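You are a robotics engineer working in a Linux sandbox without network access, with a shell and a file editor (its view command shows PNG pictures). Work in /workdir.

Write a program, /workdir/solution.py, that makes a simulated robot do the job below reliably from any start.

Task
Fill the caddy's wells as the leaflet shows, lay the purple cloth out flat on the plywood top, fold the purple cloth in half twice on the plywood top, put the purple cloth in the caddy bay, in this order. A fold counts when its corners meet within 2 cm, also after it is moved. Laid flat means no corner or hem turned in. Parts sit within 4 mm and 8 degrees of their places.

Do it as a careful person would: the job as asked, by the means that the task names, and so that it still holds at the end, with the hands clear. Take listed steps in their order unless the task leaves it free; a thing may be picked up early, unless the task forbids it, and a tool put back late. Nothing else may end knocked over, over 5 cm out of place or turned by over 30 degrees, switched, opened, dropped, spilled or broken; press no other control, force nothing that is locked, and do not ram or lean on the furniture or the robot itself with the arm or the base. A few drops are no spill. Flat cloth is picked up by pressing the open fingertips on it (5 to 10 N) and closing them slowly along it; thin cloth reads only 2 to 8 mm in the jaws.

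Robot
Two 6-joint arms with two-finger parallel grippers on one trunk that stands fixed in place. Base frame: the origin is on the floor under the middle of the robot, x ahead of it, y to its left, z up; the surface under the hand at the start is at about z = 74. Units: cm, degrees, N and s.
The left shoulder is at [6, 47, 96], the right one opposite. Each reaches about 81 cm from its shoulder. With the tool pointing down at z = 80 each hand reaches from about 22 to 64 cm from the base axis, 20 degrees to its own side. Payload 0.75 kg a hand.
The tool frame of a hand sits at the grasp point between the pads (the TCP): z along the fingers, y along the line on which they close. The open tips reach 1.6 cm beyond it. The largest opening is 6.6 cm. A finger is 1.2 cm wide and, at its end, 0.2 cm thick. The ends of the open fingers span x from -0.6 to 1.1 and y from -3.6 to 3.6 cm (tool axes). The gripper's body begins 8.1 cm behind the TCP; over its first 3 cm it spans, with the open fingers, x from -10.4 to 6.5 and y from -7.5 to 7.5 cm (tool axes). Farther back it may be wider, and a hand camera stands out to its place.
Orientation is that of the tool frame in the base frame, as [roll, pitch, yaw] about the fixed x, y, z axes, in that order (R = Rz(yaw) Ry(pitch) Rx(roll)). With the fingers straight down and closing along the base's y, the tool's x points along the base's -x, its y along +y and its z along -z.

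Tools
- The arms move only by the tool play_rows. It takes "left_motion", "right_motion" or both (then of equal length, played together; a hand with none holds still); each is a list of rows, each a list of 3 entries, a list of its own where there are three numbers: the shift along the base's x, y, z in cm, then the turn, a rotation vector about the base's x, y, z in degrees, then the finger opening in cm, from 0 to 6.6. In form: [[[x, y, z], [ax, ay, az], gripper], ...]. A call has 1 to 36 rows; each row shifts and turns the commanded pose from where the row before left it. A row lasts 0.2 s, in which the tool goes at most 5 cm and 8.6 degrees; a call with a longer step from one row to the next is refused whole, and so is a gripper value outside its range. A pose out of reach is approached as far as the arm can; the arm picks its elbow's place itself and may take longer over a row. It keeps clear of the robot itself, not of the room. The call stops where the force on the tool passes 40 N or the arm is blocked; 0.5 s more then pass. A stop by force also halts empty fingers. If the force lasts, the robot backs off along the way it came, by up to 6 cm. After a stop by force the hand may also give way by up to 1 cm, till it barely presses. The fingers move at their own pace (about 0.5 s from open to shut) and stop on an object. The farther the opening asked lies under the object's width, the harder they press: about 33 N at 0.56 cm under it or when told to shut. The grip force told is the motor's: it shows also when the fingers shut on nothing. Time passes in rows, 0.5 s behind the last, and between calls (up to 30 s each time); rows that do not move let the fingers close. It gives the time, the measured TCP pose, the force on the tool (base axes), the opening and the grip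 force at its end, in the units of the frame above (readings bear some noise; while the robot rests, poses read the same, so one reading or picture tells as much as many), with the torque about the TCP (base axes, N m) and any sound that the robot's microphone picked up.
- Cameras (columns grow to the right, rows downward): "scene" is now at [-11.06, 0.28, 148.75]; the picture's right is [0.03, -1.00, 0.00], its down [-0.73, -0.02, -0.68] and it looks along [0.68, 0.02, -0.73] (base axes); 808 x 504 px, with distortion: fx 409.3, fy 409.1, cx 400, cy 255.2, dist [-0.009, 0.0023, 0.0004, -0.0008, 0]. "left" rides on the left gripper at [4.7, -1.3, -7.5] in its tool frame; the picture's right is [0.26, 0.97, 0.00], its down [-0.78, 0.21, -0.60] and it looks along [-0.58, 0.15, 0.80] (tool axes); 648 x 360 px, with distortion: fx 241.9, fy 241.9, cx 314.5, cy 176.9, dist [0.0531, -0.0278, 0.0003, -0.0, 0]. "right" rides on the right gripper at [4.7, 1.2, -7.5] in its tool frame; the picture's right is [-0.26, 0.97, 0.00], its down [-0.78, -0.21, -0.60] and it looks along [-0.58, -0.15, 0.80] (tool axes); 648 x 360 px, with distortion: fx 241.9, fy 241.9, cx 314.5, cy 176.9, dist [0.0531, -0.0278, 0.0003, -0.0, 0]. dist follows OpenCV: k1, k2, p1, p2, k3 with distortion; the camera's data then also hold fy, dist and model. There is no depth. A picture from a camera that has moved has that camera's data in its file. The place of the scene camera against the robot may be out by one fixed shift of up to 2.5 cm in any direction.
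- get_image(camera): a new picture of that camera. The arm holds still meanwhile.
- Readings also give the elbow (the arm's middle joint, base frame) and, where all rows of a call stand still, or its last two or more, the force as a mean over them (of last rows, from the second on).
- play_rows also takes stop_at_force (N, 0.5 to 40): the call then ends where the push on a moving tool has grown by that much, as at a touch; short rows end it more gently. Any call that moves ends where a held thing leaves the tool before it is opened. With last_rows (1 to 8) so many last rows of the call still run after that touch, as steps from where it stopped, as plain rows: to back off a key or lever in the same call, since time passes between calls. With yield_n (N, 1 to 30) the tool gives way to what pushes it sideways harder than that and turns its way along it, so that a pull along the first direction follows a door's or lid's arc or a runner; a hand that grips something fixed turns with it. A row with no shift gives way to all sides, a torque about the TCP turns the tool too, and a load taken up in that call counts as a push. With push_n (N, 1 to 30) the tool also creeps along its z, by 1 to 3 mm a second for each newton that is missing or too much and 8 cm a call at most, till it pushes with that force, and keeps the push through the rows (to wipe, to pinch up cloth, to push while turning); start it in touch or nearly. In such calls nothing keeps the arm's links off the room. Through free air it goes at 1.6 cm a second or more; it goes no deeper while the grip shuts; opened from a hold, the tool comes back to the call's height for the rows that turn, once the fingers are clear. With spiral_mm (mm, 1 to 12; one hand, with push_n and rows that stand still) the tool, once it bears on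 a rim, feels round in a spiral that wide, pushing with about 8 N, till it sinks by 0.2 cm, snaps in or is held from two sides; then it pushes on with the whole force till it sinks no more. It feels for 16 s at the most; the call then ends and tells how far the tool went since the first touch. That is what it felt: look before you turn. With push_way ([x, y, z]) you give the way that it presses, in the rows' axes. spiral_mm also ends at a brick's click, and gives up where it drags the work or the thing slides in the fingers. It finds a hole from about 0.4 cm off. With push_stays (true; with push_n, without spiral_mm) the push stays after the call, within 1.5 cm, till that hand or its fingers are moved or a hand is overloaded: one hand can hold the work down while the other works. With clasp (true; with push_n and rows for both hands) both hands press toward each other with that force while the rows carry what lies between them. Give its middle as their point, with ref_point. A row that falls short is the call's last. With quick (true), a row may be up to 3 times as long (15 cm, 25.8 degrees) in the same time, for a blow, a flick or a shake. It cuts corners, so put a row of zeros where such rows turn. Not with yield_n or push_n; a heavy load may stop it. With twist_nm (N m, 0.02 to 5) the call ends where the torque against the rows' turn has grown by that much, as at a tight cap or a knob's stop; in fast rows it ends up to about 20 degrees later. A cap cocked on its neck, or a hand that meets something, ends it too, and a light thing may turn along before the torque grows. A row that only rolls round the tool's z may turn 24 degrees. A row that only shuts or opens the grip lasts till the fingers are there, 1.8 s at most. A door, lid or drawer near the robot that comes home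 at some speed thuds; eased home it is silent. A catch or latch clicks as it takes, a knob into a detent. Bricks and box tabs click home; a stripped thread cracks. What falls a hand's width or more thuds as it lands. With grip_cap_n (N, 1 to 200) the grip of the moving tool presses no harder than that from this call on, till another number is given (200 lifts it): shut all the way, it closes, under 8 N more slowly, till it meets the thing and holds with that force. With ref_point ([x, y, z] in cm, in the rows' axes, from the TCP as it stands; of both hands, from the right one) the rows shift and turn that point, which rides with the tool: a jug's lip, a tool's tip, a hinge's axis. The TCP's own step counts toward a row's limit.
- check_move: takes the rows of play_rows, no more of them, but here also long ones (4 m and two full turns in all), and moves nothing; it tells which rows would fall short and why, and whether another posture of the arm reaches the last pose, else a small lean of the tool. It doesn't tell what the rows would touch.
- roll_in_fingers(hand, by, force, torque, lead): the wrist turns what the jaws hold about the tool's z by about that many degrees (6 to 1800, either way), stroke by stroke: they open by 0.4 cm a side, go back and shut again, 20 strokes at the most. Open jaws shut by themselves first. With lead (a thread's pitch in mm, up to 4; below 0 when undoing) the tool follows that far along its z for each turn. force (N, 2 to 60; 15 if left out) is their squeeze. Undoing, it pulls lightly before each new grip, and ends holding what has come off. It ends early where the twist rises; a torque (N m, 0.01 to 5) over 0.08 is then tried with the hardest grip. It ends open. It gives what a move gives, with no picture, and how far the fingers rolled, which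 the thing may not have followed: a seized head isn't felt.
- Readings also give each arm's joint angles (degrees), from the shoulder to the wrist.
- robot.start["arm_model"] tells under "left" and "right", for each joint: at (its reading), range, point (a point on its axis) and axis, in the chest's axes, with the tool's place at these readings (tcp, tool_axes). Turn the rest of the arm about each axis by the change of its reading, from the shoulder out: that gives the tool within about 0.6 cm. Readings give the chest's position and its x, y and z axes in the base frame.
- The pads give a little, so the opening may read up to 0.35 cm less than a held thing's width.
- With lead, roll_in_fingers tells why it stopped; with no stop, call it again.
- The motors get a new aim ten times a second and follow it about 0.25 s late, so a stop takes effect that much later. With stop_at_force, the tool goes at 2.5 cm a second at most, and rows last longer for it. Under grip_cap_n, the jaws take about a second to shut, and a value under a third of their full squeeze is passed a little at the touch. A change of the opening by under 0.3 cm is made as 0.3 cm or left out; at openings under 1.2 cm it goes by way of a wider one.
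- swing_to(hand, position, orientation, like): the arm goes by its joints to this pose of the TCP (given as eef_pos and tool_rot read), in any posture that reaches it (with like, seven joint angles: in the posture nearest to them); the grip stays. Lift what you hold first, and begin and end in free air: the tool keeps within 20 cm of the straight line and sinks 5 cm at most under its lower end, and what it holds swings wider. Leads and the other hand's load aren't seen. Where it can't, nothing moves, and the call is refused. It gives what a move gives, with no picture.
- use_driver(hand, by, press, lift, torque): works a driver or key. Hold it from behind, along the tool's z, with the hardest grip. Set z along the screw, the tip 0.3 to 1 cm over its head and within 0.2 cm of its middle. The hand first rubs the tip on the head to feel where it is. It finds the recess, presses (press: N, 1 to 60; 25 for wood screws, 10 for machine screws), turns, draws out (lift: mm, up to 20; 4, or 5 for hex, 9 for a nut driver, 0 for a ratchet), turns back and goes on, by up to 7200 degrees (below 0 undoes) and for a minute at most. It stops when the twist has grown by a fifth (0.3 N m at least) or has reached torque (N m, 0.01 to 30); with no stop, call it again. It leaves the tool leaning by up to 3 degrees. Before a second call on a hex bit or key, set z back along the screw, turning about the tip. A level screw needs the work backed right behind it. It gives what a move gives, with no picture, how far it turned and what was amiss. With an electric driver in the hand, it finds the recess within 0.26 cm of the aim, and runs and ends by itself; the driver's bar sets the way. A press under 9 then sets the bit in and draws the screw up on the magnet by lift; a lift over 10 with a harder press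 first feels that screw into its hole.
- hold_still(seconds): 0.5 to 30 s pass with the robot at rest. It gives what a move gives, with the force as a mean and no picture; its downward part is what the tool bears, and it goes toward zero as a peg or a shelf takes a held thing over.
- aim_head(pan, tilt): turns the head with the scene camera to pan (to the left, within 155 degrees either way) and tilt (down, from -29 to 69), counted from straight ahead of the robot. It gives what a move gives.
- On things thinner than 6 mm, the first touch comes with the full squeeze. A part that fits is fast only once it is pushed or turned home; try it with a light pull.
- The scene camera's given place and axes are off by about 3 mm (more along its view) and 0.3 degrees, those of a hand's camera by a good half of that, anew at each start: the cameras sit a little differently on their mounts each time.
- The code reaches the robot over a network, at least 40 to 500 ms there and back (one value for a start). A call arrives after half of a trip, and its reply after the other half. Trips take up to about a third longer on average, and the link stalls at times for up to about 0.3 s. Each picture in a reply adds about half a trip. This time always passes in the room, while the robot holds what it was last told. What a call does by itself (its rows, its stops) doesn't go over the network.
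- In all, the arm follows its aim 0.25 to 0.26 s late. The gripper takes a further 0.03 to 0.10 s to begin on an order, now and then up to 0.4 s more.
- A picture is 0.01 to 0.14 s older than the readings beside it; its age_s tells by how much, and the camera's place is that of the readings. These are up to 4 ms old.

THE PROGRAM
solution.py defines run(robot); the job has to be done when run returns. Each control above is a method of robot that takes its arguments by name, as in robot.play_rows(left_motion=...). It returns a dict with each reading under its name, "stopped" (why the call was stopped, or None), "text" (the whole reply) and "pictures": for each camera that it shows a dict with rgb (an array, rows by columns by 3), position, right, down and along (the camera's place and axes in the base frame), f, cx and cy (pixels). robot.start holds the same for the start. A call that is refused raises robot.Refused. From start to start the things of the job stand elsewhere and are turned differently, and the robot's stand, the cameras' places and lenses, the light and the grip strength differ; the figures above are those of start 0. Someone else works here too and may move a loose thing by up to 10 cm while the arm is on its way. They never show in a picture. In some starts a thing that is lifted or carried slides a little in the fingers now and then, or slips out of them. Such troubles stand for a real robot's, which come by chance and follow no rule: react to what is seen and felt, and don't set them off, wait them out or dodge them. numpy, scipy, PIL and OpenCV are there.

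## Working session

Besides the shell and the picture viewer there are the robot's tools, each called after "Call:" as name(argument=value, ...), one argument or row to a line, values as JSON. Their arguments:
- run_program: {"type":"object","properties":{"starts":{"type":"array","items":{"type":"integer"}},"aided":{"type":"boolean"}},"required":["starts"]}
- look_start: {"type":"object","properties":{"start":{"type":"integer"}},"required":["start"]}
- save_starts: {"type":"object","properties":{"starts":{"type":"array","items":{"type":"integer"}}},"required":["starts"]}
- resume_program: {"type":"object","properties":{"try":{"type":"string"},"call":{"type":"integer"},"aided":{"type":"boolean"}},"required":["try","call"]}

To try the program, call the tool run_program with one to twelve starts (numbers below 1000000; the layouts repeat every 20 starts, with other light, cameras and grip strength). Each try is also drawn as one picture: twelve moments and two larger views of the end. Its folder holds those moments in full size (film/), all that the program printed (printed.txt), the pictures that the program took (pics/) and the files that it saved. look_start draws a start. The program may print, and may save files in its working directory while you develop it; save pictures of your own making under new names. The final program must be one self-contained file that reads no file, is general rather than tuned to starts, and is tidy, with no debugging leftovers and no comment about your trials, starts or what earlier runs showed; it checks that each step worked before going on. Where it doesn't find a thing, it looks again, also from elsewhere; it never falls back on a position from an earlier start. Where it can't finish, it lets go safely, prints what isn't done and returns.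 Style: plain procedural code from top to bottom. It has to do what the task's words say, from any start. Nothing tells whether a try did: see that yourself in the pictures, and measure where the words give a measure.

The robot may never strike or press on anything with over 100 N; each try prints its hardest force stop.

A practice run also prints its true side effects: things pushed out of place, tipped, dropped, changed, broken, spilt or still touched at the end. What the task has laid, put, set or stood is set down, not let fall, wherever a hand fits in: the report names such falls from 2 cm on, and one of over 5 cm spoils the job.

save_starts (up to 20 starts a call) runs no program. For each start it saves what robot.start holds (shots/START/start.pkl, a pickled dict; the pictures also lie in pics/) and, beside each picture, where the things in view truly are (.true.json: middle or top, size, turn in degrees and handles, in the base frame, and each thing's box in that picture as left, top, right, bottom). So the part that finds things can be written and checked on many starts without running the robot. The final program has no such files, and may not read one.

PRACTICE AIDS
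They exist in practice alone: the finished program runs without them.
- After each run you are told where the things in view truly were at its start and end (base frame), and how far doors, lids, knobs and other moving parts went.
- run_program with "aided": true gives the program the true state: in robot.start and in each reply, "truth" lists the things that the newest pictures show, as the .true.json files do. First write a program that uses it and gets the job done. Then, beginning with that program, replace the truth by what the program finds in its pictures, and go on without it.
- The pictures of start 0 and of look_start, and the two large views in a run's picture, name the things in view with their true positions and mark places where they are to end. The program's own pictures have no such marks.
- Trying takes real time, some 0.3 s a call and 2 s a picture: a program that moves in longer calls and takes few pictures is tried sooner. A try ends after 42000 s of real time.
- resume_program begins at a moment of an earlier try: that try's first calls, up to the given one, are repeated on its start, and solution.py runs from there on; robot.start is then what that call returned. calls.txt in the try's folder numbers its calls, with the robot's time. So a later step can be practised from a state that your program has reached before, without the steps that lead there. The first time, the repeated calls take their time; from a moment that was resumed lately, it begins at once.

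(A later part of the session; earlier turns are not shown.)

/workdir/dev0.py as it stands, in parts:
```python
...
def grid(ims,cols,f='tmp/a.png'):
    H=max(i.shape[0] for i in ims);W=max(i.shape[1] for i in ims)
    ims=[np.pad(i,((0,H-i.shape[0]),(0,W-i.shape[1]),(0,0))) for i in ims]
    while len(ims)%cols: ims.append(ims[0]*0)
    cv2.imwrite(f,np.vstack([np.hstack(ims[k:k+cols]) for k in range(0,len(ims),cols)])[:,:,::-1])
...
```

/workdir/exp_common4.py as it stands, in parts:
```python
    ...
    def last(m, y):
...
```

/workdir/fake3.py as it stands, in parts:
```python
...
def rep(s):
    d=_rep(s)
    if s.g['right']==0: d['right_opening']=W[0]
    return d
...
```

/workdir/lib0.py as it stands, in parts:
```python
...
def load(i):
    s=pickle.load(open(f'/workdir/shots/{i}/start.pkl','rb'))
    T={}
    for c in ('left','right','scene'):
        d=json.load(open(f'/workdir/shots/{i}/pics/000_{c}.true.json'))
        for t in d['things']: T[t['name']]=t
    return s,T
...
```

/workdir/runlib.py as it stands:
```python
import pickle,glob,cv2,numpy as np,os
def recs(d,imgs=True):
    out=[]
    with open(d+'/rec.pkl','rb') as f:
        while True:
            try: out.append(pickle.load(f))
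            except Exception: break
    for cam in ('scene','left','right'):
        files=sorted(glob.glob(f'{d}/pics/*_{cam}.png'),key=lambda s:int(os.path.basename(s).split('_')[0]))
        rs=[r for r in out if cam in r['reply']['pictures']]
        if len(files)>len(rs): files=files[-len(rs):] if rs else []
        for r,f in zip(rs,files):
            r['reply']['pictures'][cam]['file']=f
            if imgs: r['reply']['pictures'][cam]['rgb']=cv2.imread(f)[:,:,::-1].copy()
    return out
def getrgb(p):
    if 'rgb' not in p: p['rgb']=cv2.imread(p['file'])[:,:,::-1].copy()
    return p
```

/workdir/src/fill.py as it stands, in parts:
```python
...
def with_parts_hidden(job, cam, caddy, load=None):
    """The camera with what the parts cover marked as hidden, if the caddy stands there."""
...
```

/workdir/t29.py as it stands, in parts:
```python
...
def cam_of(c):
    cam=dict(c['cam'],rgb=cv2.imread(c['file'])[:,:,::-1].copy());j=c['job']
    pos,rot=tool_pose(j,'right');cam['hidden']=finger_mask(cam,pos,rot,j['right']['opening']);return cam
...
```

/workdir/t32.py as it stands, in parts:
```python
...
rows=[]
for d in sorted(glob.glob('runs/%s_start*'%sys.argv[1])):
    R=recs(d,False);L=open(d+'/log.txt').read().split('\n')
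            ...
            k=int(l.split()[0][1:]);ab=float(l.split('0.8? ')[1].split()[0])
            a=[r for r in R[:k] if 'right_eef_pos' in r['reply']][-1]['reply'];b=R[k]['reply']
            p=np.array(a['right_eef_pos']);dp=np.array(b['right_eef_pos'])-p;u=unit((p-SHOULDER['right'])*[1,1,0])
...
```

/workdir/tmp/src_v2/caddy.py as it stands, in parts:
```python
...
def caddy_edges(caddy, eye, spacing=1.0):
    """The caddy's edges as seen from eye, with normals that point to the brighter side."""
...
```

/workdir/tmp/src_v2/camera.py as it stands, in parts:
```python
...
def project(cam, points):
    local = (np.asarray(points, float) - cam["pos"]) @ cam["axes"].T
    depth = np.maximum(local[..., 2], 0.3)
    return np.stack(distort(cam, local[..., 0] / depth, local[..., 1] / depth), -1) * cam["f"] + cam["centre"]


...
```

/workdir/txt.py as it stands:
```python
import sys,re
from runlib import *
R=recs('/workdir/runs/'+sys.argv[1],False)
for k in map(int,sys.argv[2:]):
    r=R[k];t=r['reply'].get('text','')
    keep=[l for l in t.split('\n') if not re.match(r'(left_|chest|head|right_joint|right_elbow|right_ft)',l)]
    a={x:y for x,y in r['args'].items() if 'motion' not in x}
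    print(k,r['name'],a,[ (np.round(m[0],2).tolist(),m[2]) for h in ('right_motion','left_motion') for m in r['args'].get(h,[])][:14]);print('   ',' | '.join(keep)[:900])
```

```bash
cd /workdir; grep -h -c "STOPPED" runs/02[0-3]_start*/log.txt | tr '\n' ' '; echo; grep "STOPPED" runs/02[0-3]_start*/log.txt | grep -iv "force" | cut -c1-230 | head -40
```

```text
0 3 2 3 2 3 3 4 3 5 6 1 5 0 1 0 0 0 1 1 1 32 0 2 1 0 0 4 2 0 1 
runs/021_start1/log.txt:[141 284 900] STOPPED ['right'] stopped in row 4 (right hand): it sank and bears again, or is held from two sides; the commanded pose is now the measured one [(array([ 64.2, -17.1,  80.2]), array([2.7, 2.7,
runs/021_start1/log.txt:[163 329 1052] STOPPED ['right'] stopped in row 4 (right hand): it sank and bears again, or is held from two sides; the commanded pose is now the measured one [(array([57.2, -3.6, 83.7]), array([-13.9,  -6.
runs/021_start1/log.txt:[170 345 1115] STOPPED ['right'] stopped in row 4 (right hand): it sank and bears again, or is held from two sides; the commanded pose is now the measured one [(array([57.2, -2.2, 84.4]), array([-19.2, -12.
runs/021_start10/log.txt:[80 172 549] STOPPED ['right'] stopped in row 4 (right hand): it sank and bears again, or is held from two sides; the commanded pose is now the measured one [(array([ 55.5, -14.9,  83.3]), array([12.5,  8.
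runs/021_start10/log.txt:[94 203 672] STOPPED ['right'] out of reach [(array([ 53.4, -16.3,  83. ]), array([-18.2, -10.3,   6.9]))]
runs/021_start12/log.txt:[39 74 227] STOPPED ['right'] out of reach [(array([57.7, -7.9, 79.1]), array([ 0.7,  0.3, -0.7]))]
runs/021_start12/log.txt:[93 188 556] STOPPED ['right'] out of reach [(array([ 56.8, -16.2,  81.4]), array([-5.2, -2.6,  0.1]))]
runs/021_start12/log.txt:[182 360 1180] STOPPED ['right'] stopped in row 4 (right hand): it sank and bears again, or is held from two sides; the commanded pose is now the measured one [(array([ 50.9, -23.6,  79. ]), array([-6.3, -
runs/021_start13/log.txt:[209 402 1285] STOPPED ['right'] stopped in row 4 (right hand): it sank and bears again, or is held from two sides; the commanded pose is now the measured one [(array([50.7, -9.9, 80.2]), array([1.9, 0.9, 
runs/021_start13/log.txt:[323 625 2209] STOPPED ['right'] stopped in row 4 (right hand): it sank and bears again, or is held from two sides; the commanded pose is now the measured one [(array([ 48.5, -25.9,  79.1]), array([-2.9, -
runs/021_start14/log.txt:[60 108 318] STOPPED ['right'] stopped in row 4 (right hand): it sank and bears again, or is held from two sides; the commanded pose is now the measured one [(array([59.2, -6.7, 82.1]), array([8. , 5.1, 1.
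runs/021_start14/log.txt:[110 233 783] STOPPED ['right'] stopped in row 4 (right hand): it sank and bears again, or is held from two sides; the commanded pose is now the measured one [(array([ 57.4, -15.7,  80.3]), array([-1.7,  0
runs/021_start14/log.txt:[172 350 1163] STOPPED ['right'] stopped in row 4 (right hand): it sank and bears again, or is held from two sides; the commanded pose is now the measured one [(array([51.8, -5.6, 80.7]), array([-6.2, -3.5
runs/021_start15/log.txt:[143 283 869] STOPPED ['right'] stopped in row 4 (right hand): it sank and bears again, or is held from two sides; the commanded pose is now the measured one [(array([ 53.8, -36.6,  80. ]), array([-8.6, -1
runs/021_start15/log.txt:[162 321 993] STOPPED ['right'] stopped in row 4 (right hand): it sank and bears again, or is held from two sides; the commanded pose is now the measured one [(array([ 48.9, -40.8,  80.1]), array([-4.1, -1
runs/021_start15/log.txt:[185 363 1127] STOPPED ['right'] stopped in row 4 (right hand): it sank and bears again, or is held from two sides; the commanded pose is now the measured one [(array([ 42.7, -46.7,  79.4]), array([-0.1,  
runs/021_start16/log.txt:[63 144 410] STOPPED ['right'] stopped in row 4 (right hand): it sank and bears again, or is held from two sides; the commanded pose is now the measured one [(array([52.2,  0.8, 78.9]), array([ 0.2, -0.8, 
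runs/021_start16/log.txt:[105 237 708] STOPPED ['right'] stopped in row 4 (right hand): it sank and bears again, or is held from two sides; the commanded pose is now the measured one [(array([ 53.2, -12.7,  81.3]), array([-5.2, -2
runs/021_start16/log.txt:[110 249 750] STOPPED ['right'] stopped in row 4 (right hand): it sank and bears again, or is held from two sides; the commanded pose is now the measured one [(array([ 52.8, -11.5,  80.4]), array([-8.9, -6
runs/021_start16/log.txt:[155 356 1087] STOPPED ['right'] stopped in row 4 (right hand): it sank and bears again, or is held from two sides; the commanded pose is now the measured one [(array([46. ,  0.6, 82. ]), array([-2.6, -2.6
runs/021_start17/log.txt:[34 65 166] STOPPED ['right'] stopped in row 4 (right hand): it sank and bears again, or is held from two sides; the commanded pose is now the measured one [(array([63.2, -4.2, 79.5]), array([ 2.6,  1.6, -
runs/021_start17/log.txt:[117 236 691] STOPPED ['right'] stopped in row 4 (right hand): it sank and bears again, or is held from two sides; the commanded pose is now the measured one [(array([ 63.4, -18.9,  80.5]), array([-6. , -2
runs/021_start17/log.txt:[147 319 1023] STOPPED ['right'] stopped in row 4 (right hand): it sank and bears again, or is held from two sides; the commanded pose is now the measured one [(array([ 61.6, -18.4,  80.1]), array([-7.7, -
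runs/021_start19/log.txt:[78 159 493] STOPPED ['right'] stopped in row 4 (right hand): it sank and bears again, or is held from two sides; the commanded pose is now the measured one [(array([48.2, -6.6, 78.7]), array([-12.4, -11. 
runs/021_start19/log.txt:[126 248 746] STOPPED ['right'] stopped in row 4 (right hand): it sank and bears again, or is held from two sides; the commanded pose is now the measured one [(array([ 48.2, -15. ,  82.4]), array([1.6, 1.6
runs/021_start19/log.txt:[230 488 1606] STOPPED ['right'] stopped in row 4 (right hand): it sank and bears again, or is held from two sides; the commanded pose is now the measured one [(array([ 48.5, -21.3,  81. ]), array([-15.9, 
runs/021_start19/log.txt:[240 516 1741] STOPPED ['right'] out of reach [(array([ 47.3, -21.8,  81.4]), array([22.9, 12. , 11. ]))]
runs/021_start3/log.txt:[165 344 1181] STOPPED ['right'] out of reach [(array([44.2,  2.3, 83.1]), array([8. , 9.2, 1.3]))]
runs/021_start3/log.txt:[236 500 1832] STOPPED ['right'] stopped in row 4 (right hand): it sank and bears again, or is held from two sides; the commanded pose is now the measured one [(array([ 44.8, -14.1,  78.9]), array([3.4, 3.2
runs/021_start3/log.txt:[336 711 2705] STOPPED ['right'] stopped in row 4 (right hand): it sank and bears again, or is held from two sides; the commanded pose is now the measured one [(array([45.3, -8.4, 84. ]), array([1.8, 1.7, 1
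runs/021_start6/log.txt:[89 163 447] STOPPED ['right'] stopped in row 4 (right hand): it sank and bears again, or is held from two sides; the commanded pose is now the measured one [(array([ 58.2, -20. ,  81.6]), array([-0.2,  0.2
runs/021_start8/log.txt:[175 385 1095] STOPPED ['right'] out of reach [(array([50.8,  1.5, 83.9]), array([1.7, 6.2, 9.9]))]
runs/021_start8/log.txt:[187 417 1226] STOPPED ['right'] out of reach [(array([51.6,  2.3, 84.1]), array([ 7.6, 13.4,  9.3]))]
runs/021_start8/log.txt:[200 450 1358] STOPPED ['right'] out of reach [(array([51.1,  2. , 84.1]), array([ -6.7, -15.3,  13. ]))]
runs/021_start8/log.txt:[257 565 1796] STOPPED ['right'] stopped in row 4 (right hand): it sank and bears again, or is held from two sides; the commanded pose is now the measured one [(array([52.2, -4.3, 81.6]), array([-6.8, -5.7,
runs/021_start8/log.txt:[323 712 2342] STOPPED ['right'] stopped in row 4 (right hand): it sank and bears again, or is held from two sides; the commanded pose is now the measured one [(array([ 50.1, -10.3,  81.5]), array([2.7, 4.9
runs/023_start0/log.txt:[710 1072 3898] STOPPED ['right'] out of reach [(array([ 50.3, -16.4,  80.5]), array([ 1.6,  1.9, -0.2]))]
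runs/023_start11/log.txt:[279 437 1566] STOPPED ['right'] stopped in row 5 (right hand): the held thing left the tool; the commanded pose is now the [(array([ 59.8, -13.2,  89.8]), array([-7.7, -5.9, -1.4]))]
runs/023_start18/log.txt:[469 683 2438] STOPPED ['right'] out of reach [(array([48.6, -0.7, 82.2]), array([-13. , -10.6,  -0.3]))]
runs/023_start21/log.txt:[27 45 147] STOPPED ['right'] stopped in row 6 (right hand): the held thing left the tool; the commanded pose is now the [(array([ 51. , -29.5,  89.5]), array([-0.3,  0.1, -0.4]))]
```

```bash
cd /workdir; grep "left the tool" runs/02[0-3]_start*/log.txt | cut -c1-230; cat > t35.py <<'E'
from dev0 import *
import glob,re
for d in sorted(glob.glob('runs/%s_start*'%sys.argv[1])):
    R=recs(d,False);last={}
    for k,r in enumerate(R):
        rp=r['reply']
        if rp.get('stopped') and 'left the tool' in rp['stopped']:
            print(d,k,rp['right_eef_pos'],rp['right_opening'],'before',R[k-1]['reply'].get('right_opening'),R[k-1]['reply'].get('right_eef_pos'),rp['text'][-200:].replace('\n',' ') if 0 else '')
            now={}
            for r2 in R[k:k+8]:
                for t in r2['reply'].get('truth') or []: now[t['name']]=t
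            for n,t in now.items():
                if n in last and 'tilt' in t and (np.linalg.norm(np.subtract(t['centre'],last[n]['centre']))>1): print('   ',n,last[n]['centre'],'->',t['centre'],t['tilt'])
        for t in rp.get('truth') or []: last[t['name']]=t
E
python3 t35.py '02[0-3]'; cat runs/023_start21/printed.txt | tail -5; ls runs/023_start21
```

```text
runs/023_start11/log.txt:[279 437 1566] STOPPED ['right'] stopped in row 5 (right hand): the held thing left the tool; the commanded pose is now the [(array([ 59.8, -13.2,  89.8]), array([-7.7, -5.9, -1.4]))]
runs/023_start21/log.txt:[27 45 147] STOPPED ['right'] stopped in row 6 (right hand): the held thing left the tool; the commanded pose is now the [(array([ 51. , -29.5,  89.5]), array([-0.3,  0.1, -0.4]))]
runs/023_start21/log.txt:[518 788 2830] STOPPED ['right'] stopped in row 6 (right hand): the held thing left the tool; the commanded pose is now the [(array([59.2, -9.3, 89.9]), array([8.8, 7.3, 2.6]))]
runs/023_start28/log.txt:[430 634 2357] STOPPED ['right'] stopped in row 6 (right hand): the held thing left the tool; the commanded pose is now the [(array([ 52.9, -16.5,  94.3]), array([-7.5, -2.9, -1.2]))]
runs/023_start4/log.txt:[27 54 176] STOPPED ['right'] stopped in row 9 (right hand): the held thing left the tool; the commanded pose is now the [(array([ 48.2, -23.7,  92.3]), array([ 1.8,  2.9, -1.2]))]
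runs/023_start4/log.txt:[64 132 438] STOPPED ['right'] stopped in row 7 (right hand): the held thing left the tool; the commanded pose is now the [(array([ 47.3, -25.5,  92. ]), array([-2.5, -2.3, -0.8]))]
runs/023_start4/log.txt:[98 204 670] STOPPED ['right'] stopped in row 8 (right hand): the held thing left the tool; the commanded pose is now the [(array([ 47.6, -26.4,  92.1]), array([-2.6, -2.4, -1. ]))]
runs/023_start9/log.txt:[273 496 1728] STOPPED ['right'] stopped in row 7 (right hand): the held thing left the tool; the commanded pose is now the [(array([ 43.8, -38.2,  92.3]), array([ 0. , -0.8,  0. ]))]
runs/023_start11 279 [59.73, -12.35, 89.43] 0.0 before 3.75 [60.12, -12.43, 79.0] 
runs/023_start21 27 [49.63, -28.42, 89.62] 0.64 before 5.51 [49.71, -28.41, 79.02] 
    wax tin [49.6, -29.6, 76.4] -> [50.8, -30.2, 76.4] 0
runs/023_start21 518 [57.39, -8.4, 90.15] 0.0 before 3.19 [57.58, -8.42, 80.7] 
runs/023_start28 430 [51.74, -15.03, 93.58] 0.0 before 2.52 [47.98, -25.78, 92.43] 
    chrome polish bottle [48.4, -26.4, 91.9] -> [62.8, -20.0, 75.3] 90
runs/023_start4 27 [48.26, -21.93, 92.23] 0.13 before 5.58 [48.28, -22.03, 78.5] 
    wax tin [48.6, -23.4, 76.4] -> [47.6, -25.1, 76.4] 0
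runs/023_start4 64 [47.44, -23.98, 91.84] 0.0 before 5.52 [47.45, -23.97, 78.76] 
    wax tin [47.5, -25.0, 76.4] -> [48.0, -26.1, 76.4] 0
runs/023_start4 98 [47.76, -24.85, 91.9] 0.0 before 5.51 [47.67, -24.96, 78.37] 
    wax tin [47.7, -25.9, 76.4] -> [47.9, -30.0, 76.4] 0
runs/023_start9 273 [42.7, -37.21, 91.44] 0.0 before 3.67 [42.61, -36.84, 78.52] 
    tyre sealant bottle [43.5, -37.6, 78.6] -> [44.3, -35.5, 78.6] 0
calls.txt
film
film.png
log.txt
pics
printed.txt
rec.pkl
solution.py
```

```bash
cd /workdir; grep -E "plan tin|closed|at grasp|approached|left the" runs/023_start4/log.txt | head -24 | cut -c1-200; echo; grep -E "plan tin|closed|at grasp|approached|left the" runs/023_start21/log.txt | head -12 | cut -c1-200; grep -B6 "^\[273" runs/023_start9/log.txt | cut -c1-200;  grep -B6 "^\[430" runs/023_start28/log.txt | cut -c1-200; python3 txt.py 023_start4 26 27 | cut -c1-600
```

```text
[20 36 115] plan tin {'cost': 5.153384503156356, 'grasp': (4.25, 53, 300), 'turn': 120, 'spot': None} least 0.01 3.26
[24 47 150] approached tin ([-0.05, 0.1, 0.04], 0, 0)
[25 50 157] at grasp [-0.05, -0.05, -0.16] [2.5, 2.1, 4.0]
[26 51 163] closed 5.58 5.62
[27 54 176] STOPPED ['right'] stopped in row 9 (right hand): the held thing left the tool; the commanded pose is now the [(array([ 48.2, -23.7,  92.3]), array([ 1.8,  2.9, -1.2]))]
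[34 73 236] plan tin {'cost': 5.225470814929102, 'grasp': (4.25, 46, 285), 'turn': 120, 'spot': None} least 0.01 3.26
[40 86 275] approached tin ([-0.04, 0.09, 0.04], 0, 0)
[41 89 281] at grasp [-0.22, -0.12, 0.01] [0.8, 2.2, 3.7]
[42 90 287] closed 5.53 5.62
[56 118 396] plan tin {'cost': 5.2252296657836785, 'grasp': (4.25, 46, 285), 'turn': 120, 'spot': None} least 0.01 3.26
[61 125 416] approached tin ([-0.01, 0.05, 0.07], 0, 0)
[62 127 422] at grasp [-0.06, -0.03, -0.08] [3.2, 2.3, 2.9]
[63 129 428] closed 5.52 5.62
[64 132 438] STOPPED ['right'] stopped in row 7 (right hand): the held thing left the tool; the commanded pose is now the [(array([ 47.3, -25.5,  92. ]), array([-2.5, -2.3, -0.8]))]
[71 146 483] plan tin {'cost': 5.223331120214008, 'grasp': (4.25, 46, 285), 'turn': 120, 'spot': None} least 0.0 3.26
[75 158 514] approached tin ([-0.02, 0.02, 0.05], 0, 0)
[76 161 520] at grasp [-0.07, -0.1, -0.17] [2.1, 2.2, 4.2]
[77 162 525] closed 5.55 5.62
[91 190 633] plan tin {'cost': 5.225541364217095, 'grasp': (4.25, 46, 285), 'turn': 120, 'spot': None} least 0.0 3.26
[95 196 651] approached tin ([-0.03, 0.02, 0.02], 0, 0)
[96 198 656] at grasp [0.04, -0.05, 0.01] [1.9, 2.1, 2.6]
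[97 200 660] closed 5.51 5.62
[98 204 670] STOPPED ['right'] stopped in row 8 (right hand): the held thing left the tool; the commanded pose is now the [(array([ 47.6, -26.4,  92.1]), array([-2.6, -2.4, -1. ]))]
[109 227 740] approached blue ([-0.09, -0.17, -0.05], 0, 0)

[20 30 101] plan tin {'cost': 5.038305825183587, 'grasp': (4.25, 46, 285), 'turn': 105, 'spot': None} least 0.01 3.35
[24 39 128] approached tin ([0.01, 0.07, 0.1], 0, 0)
[25 41 132] at grasp [-0.02, 0.02, -0.06] [1.8, 1.4, 4.5]
[26 42 137] closed 5.51 5.62
[27 45 147] STOPPED ['right'] stopped in row 6 (right hand): the held thing left the tool; the commanded pose is now the [(array([ 51. , -29.5,  89.5]), array([-0.3,  0.1, -0.4]))]
[34 57 187] plan tin {'cost': 5.005538922847096, 'grasp': (4.25, 46, 315), 'turn': 75, 'spot': None} least 0.01 3.35
[45 76 256] plan tin {'cost': 4.940106309506243, 'grasp': (4.25, 46, 330), 'turn': 60, 'spot': None} least 0.01 3.35
[49 85 287] approached tin ([-0.1, 0.07, 0.05], 0, 0)
[50 87 292] at grasp [-0.01, 0.09, 0.08] [-7.7, -4.1, 6.5]
[51 88 297] closed 5.54 5.62
[71 121 415] plan tin {'cost': 11.184438117817228, 'grasp': (4.25, 53, 15), 'turn': 45, 'spot': None} least 6.72 3.28
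[73 124 423] plan tin {'cost': 5.373026090972452, 'grasp': (4.25, 46, 30), 'turn': 0, 'spot': None} least 2.09 3.28
[268 485 1693] refine orange [45.13, -22.68, 74.0] -0.0 (79, 0.8876404494382022) 0.45 0.78
[269 488 1700] arrive [[-0.09, -0.01, 0.33]]
[270 488 1703] refine green [43.86, -38.28, 74.12] 76.07 (96, 0.8067226890756303) 0.78 0.95
[270 488 1703] approached green ([-0.07, -0.17, 0.12], 0, 0)
[271 491 1710] at grasp [-0.03, -0.03, 0.03] [2.8, 0.1, 5.0]
[272 493 1716] closed 3.67 3.8
[273 496 1728] STOPPED ['right'] stopped in row 7 (right hand): the held thing left the tool; the commanded pose is now the [(array([ 43.8, -38.2,  92.3]), array([ 0. , -0.8,  0. ]))]
[273 496 1728] withdrawn [0.0, 0.0, 0.0]
[425 626 2325] arrive [[0.05, -0.08, 0.03]]
[426 626 2327] refine red [49.15, -27.78, 74.11] 140.5 (106, 0.9217391304347826) 0.8 0.97
[426 626 2327] approached red ([-0.24, -0.3, 0.11], 0, -1)
[427 628 2334] at grasp [-0.12, 0.02, -0.11] [-5.6, -2.6, 4.7]
[428 630 2339] closed 2.52 2.6
[429 632 2348] withdrawn [-0.18, 0.05, -0.27]
[430 634 2357] STOPPED ['right'] stopped in row 6 (right hand): the held thing left the tool; the commanded pose is now the [(array([ 52.9, -16.5,  94.3]), array([-7.5, -2.9, -1.2]))]
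26 play_rows {'grip_cap_n': 25} [([0.0, 0.0, 0.0], 0.0), ([0.0, 0.0, 0.0], 0.0)]
    t: 51.1 | right_eef_pos: [48.28, -22.03, 78.5] | right_tool_rot: [174.4, 53.4, 117.4] | right_contact_force: [3.0, 4.2, 1.9] | right_mean force: [0.64, 1.36, 2.28] | right_opening: 5.58 | right_gripper_force: 23.3 | right joints allow a turn about the tool's z of: [40.0, -310.0]
27 play_rows {} [([0.17, 0.29, 1.28], 0.0), ([-0.06, 0.01, 1.51], 0.0), ([-0.05, -0.0, 1.51], 0.0), ([-0.11, 0.01, 2.62], 0.0), ([0.13, 0.16, 2.88], 0.0), ([-0.07, -0.07, 2.63], 0.0), ([-0.07, -0.08, 2.63], 0.0), ([-0.0, 0.0, 0.0], 0.0), ([0.0, 0.0, 0.0], 0.0)]
    t: 54.4 | right_eef_pos: [48.26, -21.93, 92.23] | right_tool_rot: [174.0, 53.8, 116.8] | right_contact_force: [1.8, 2.9, -1.2] | right_mean force: [1.95, 1.83, -6.52] | right_opening: 0.13 | right_gripper_force: 0.1 | right joints allow a turn about the tool's z of: [50.0, -290.0] | heard: thud | stopped in row 9 (right hand): the held thing left the tool; the commanded pose is now the measured one
```

```bash
cd /workdir; sed -n '/^\[42 /,/^\[56 /p' runs/023_start4/log.txt | grep -v -E "search|refine|track" | cut -c1-220 | head -20; sed -n '/^\[77 /,/^\[91 /p' runs/023_start4/log.txt | grep -v -E "search|refine|track" | cut -c1-220 | head; python3 - <<'E'
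from runlib import *
for d,ks in (('023_start4',list(range(42,48))+list(range(77,82))),('023_start21',range(26,29)),('023_start21',range(51,64))):
    R=recs('runs/'+d,False)
    for k in ks:
        r=R[k]['reply'];t=[t for t in r.get('truth') or [] if t['name']=='wax tin']
        print(d,k,R[k]['name'],r.get('right_eef_pos'),r.get('right_opening'),r.get('right_gripper_force'),'thud' in r['text'],t and (t[0]['centre'],t[0]['tilt']))
E
```

```text
[42 90 287] closed 5.53 5.62
[43 93 296] withdrawn [-0.15, -0.12, -0.14]
[45 99 323] load tin [-0.2, 0.08, 0.25] [-0.23, -0.23, 0.23] 73 0.81 ([0.22, -0.1, 0.08], 1, 0)
[45 99 323] sight [(0, 0.0), (0, 0.0)] caddy moved [0.0, 0.0, 0.0] -0.33 cam [0.0, 0.0, 0.0]
[48 101 336] load tin [0.05, 0.07, -0.09] [-0.12, 0.22, 0.12] 76 0.84 ([0.12, -0.13, 0.11], 1, 0)
[48 101 336] sight [(0, 0.0), (0, 0.0)] caddy moved [0.0, 0.0, 0.0] -0.33 cam [0.0, 0.0, 0.0]
[51 108 364] load tin [-0.07, 0.04, 0.06] [-0.08, -1.12, 0.08] 81 0.89 ([0.03, -0.01, 0.08], 2, 0)
[53 112 376] load tin [0.02, -0.0, -0.02] [0.06, 0.1, -0.06] 81 0.89 ([-0.06, 0.06, 0.06], 0, 0)
[56 118 395] withdrawn [-0.22, -0.06, 0.18]
[77 162 525] closed 5.55 5.62
[78 165 535] withdrawn [-0.19, 0.0, -0.26]
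[80 170 559] load tin [-0.16, 0.04, 0.24] [0.01, -0.26, -0.02] 74 0.8 ([0.18, -0.14, 0.06], 1, 0)
[80 170 559] sight [(0, 0.0), (0, 0.0)] caddy moved [0.0, 0.0, 0.0] -0.33 cam [0.0, 0.0, 0.0]
[83 173 569] load tin [0.05, 0.06, -0.09] [-0.08, 0.21, 0.08] 80 0.88 ([0.14, -0.08, 0.04], 0, 0)
[83 173 569] sight [(0, 0.0), (0, 0.0)] caddy moved [0.0, 0.0, 0.0] -0.33 cam [0.0, 0.0, 0.0]
[86 180 598] load tin [0.0, 0.02, -0.03] [0.05, -0.08, -0.05] 71 0.78 ([0.06, -0.05, 0.11], 1, 0)
[88 184 612] load tin [0.02, 0.0, -0.01] [0.09, 0.21, -0.09] 83 0.91 ([-0.03, 0.02, -0.02], 0, 0)
[91 190 632] withdrawn [-0.2, 0.23, 0.16]
023_start4 42 play_rows [47.49, -24.23, 78.8] 5.53 23.2 False ([47.5, -25.1, 76.4], 0)
023_start4 43 play_rows [47.37, -24.14, 92.05] 5.53 23.5 False ([47.4, -25.0, 89.5], 1)
023_start4 44 play_rows [51.34, -4.51, 92.48] 5.53 22.8 False ([51.9, -5.2, 89.6], 1)
023_start4 45 get_image None None None False ([51.9, -5.2, 89.6], 1)
023_start4 46 get_image None None None False ([51.9, -5.2, 89.6], 1)
023_start4 47 play_rows [51.12, -4.46, 92.58] 5.53 22.6 False ([51.7, -5.2, 89.7], 1)
023_start4 77 play_rows [47.87, -25.05, 78.84] 5.55 23.4 False ([48.0, -26.1, 76.4], 0)
023_start4 78 play_rows [47.76, -25.08, 91.95] 5.55 22.9 False ([47.8, -26.2, 89.4], 0)
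023_start4 79 play_rows [51.01, -4.62, 92.49] 5.55 22.3 False ([51.8, -5.2, 89.6], 1)
023_start4 80 get_image None None None False ([51.8, -5.2, 89.6], 1)
023_start4 81 get_image None None None False ([51.8, -5.2, 89.6], 1)
023_start21 26 play_rows [49.71, -28.41, 79.02] 5.51 22.8 False ([49.6, -29.6, 76.4], 0)
023_start21 27 play_rows [49.63, -28.42, 89.62] 0.64 0.0 False ([50.8, -30.2, 76.4], 0)
023_start21 28 play_rows [50.61, -9.11, 92.94] 0.0 3.2 False ([50.8, -30.2, 76.4], 0)
023_start21 51 play_rows [55.11, -25.36, 78.94] 5.54 22.6 False ([55.9, -27.1, 76.4], 0)
023_start21 52 play_rows [55.08, -25.5, 92.24] 5.54 23.2 False ([55.6, -27.1, 89.4], 1)
023_start21 53 play_rows [50.4, -9.34, 92.39] 5.54 22.6 False ([51.6, -10.6, 89.5], 0)
023_start21 54 get_image None None None False ([51.6, -10.6, 89.5], 0)
023_start21 55 play_rows [63.11, -3.0, 85.36] 5.54 22.7 False ([64.0, -4.0, 82.3], 0)
023_start21 56 play_rows [62.81, -2.56, 83.65] 5.54 22.6 False ([63.7, -3.6, 80.6], 0)
023_start21 57 get_image None None None False ([63.7, -3.5, 80.6], 0)
023_start21 58 play_rows [62.85, -2.52, 81.54] 5.54 22.4 False ([63.8, -3.6, 78.5], 0)
023_start21 59 play_rows [62.83, -2.55, 79.86] 5.54 22.3 False ([63.8, -3.6, 76.8], 0)
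023_start21 60 play_rows [62.92, -2.37, 80.01] 6.61 0.1 False ([63.8, -3.5, 76.8], 0)
023_start21 61 play_rows [53.76, -7.17, 89.26] 6.61 0.1 False ([63.8, -3.5, 76.8], 0)
023_start21 62 get_image None None None False ([63.8, -3.5, 76.8], 0)
023_start21 63 play_rows [57.73, -6.23, 90.72] 6.61 0.0 False ([63.8, -3.5, 76.8], 0)
```

```bash
cd /workdir; python3 - <<'E'
from t29 import *
C=pickle.load(open('tmp/capt_023_start4.pkl','rb'))
ims=[]
for c in C:
    if c['fn']=='sight_caddy' and c['k'] in (45,80) :
        cam=cam_of(c);h=with_parts_hidden(c['job'],cam,c['job']['caddy'],c['args'][0]);im=cam['rgb'].copy();im[h['hidden']>0]//=2
        e,_=caddy_edges(c['job']['caddy'],cam['pos'])
        for p in project(cam,e[:,:3]): cv2.circle(im,tuple(int(v) for v in p),1,(255,0,0),-1)
        ims.append(im);print(cam['pos'],c['job']['loose'].keys(),[ (k,v[0].round(1)) for k,v in c['job']['loose'].items()])
grid(ims,2)
E
```

```text
[ 44.95 -11.38  94.23] dict_keys(['blue', 'red', 'teal', 'green', 'orange', 'white']) [('blue', array([ 60. , -29.5,  74. ])), ('red', array([ 41.5, -33. ,  74. ])), ('teal', array([ 36.6, -24.4,  74.1])), ('green', array([ 34.5, -43.5,  74. ])), ('orange', array([ 60.2, -22.2,  74. ])), ('white', array([ 42. , -42.5,  74. ]))]
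[ 44.62 -11.5   94.27] dict_keys(['blue', 'red', 'teal', 'green', 'orange', 'white']) [('blue', array([ 60. , -29.5,  74. ])), ('red', array([ 41.6, -33. ,  74. ])), ('teal', array([ 36.7, -24.3,  74.1])), ('green', array([ 34.2, -43.5,  74. ])), ('orange', array([ 60.3, -22.2,  74. ])), ('white', array([ 42. , -42.5,  74. ]))]
```

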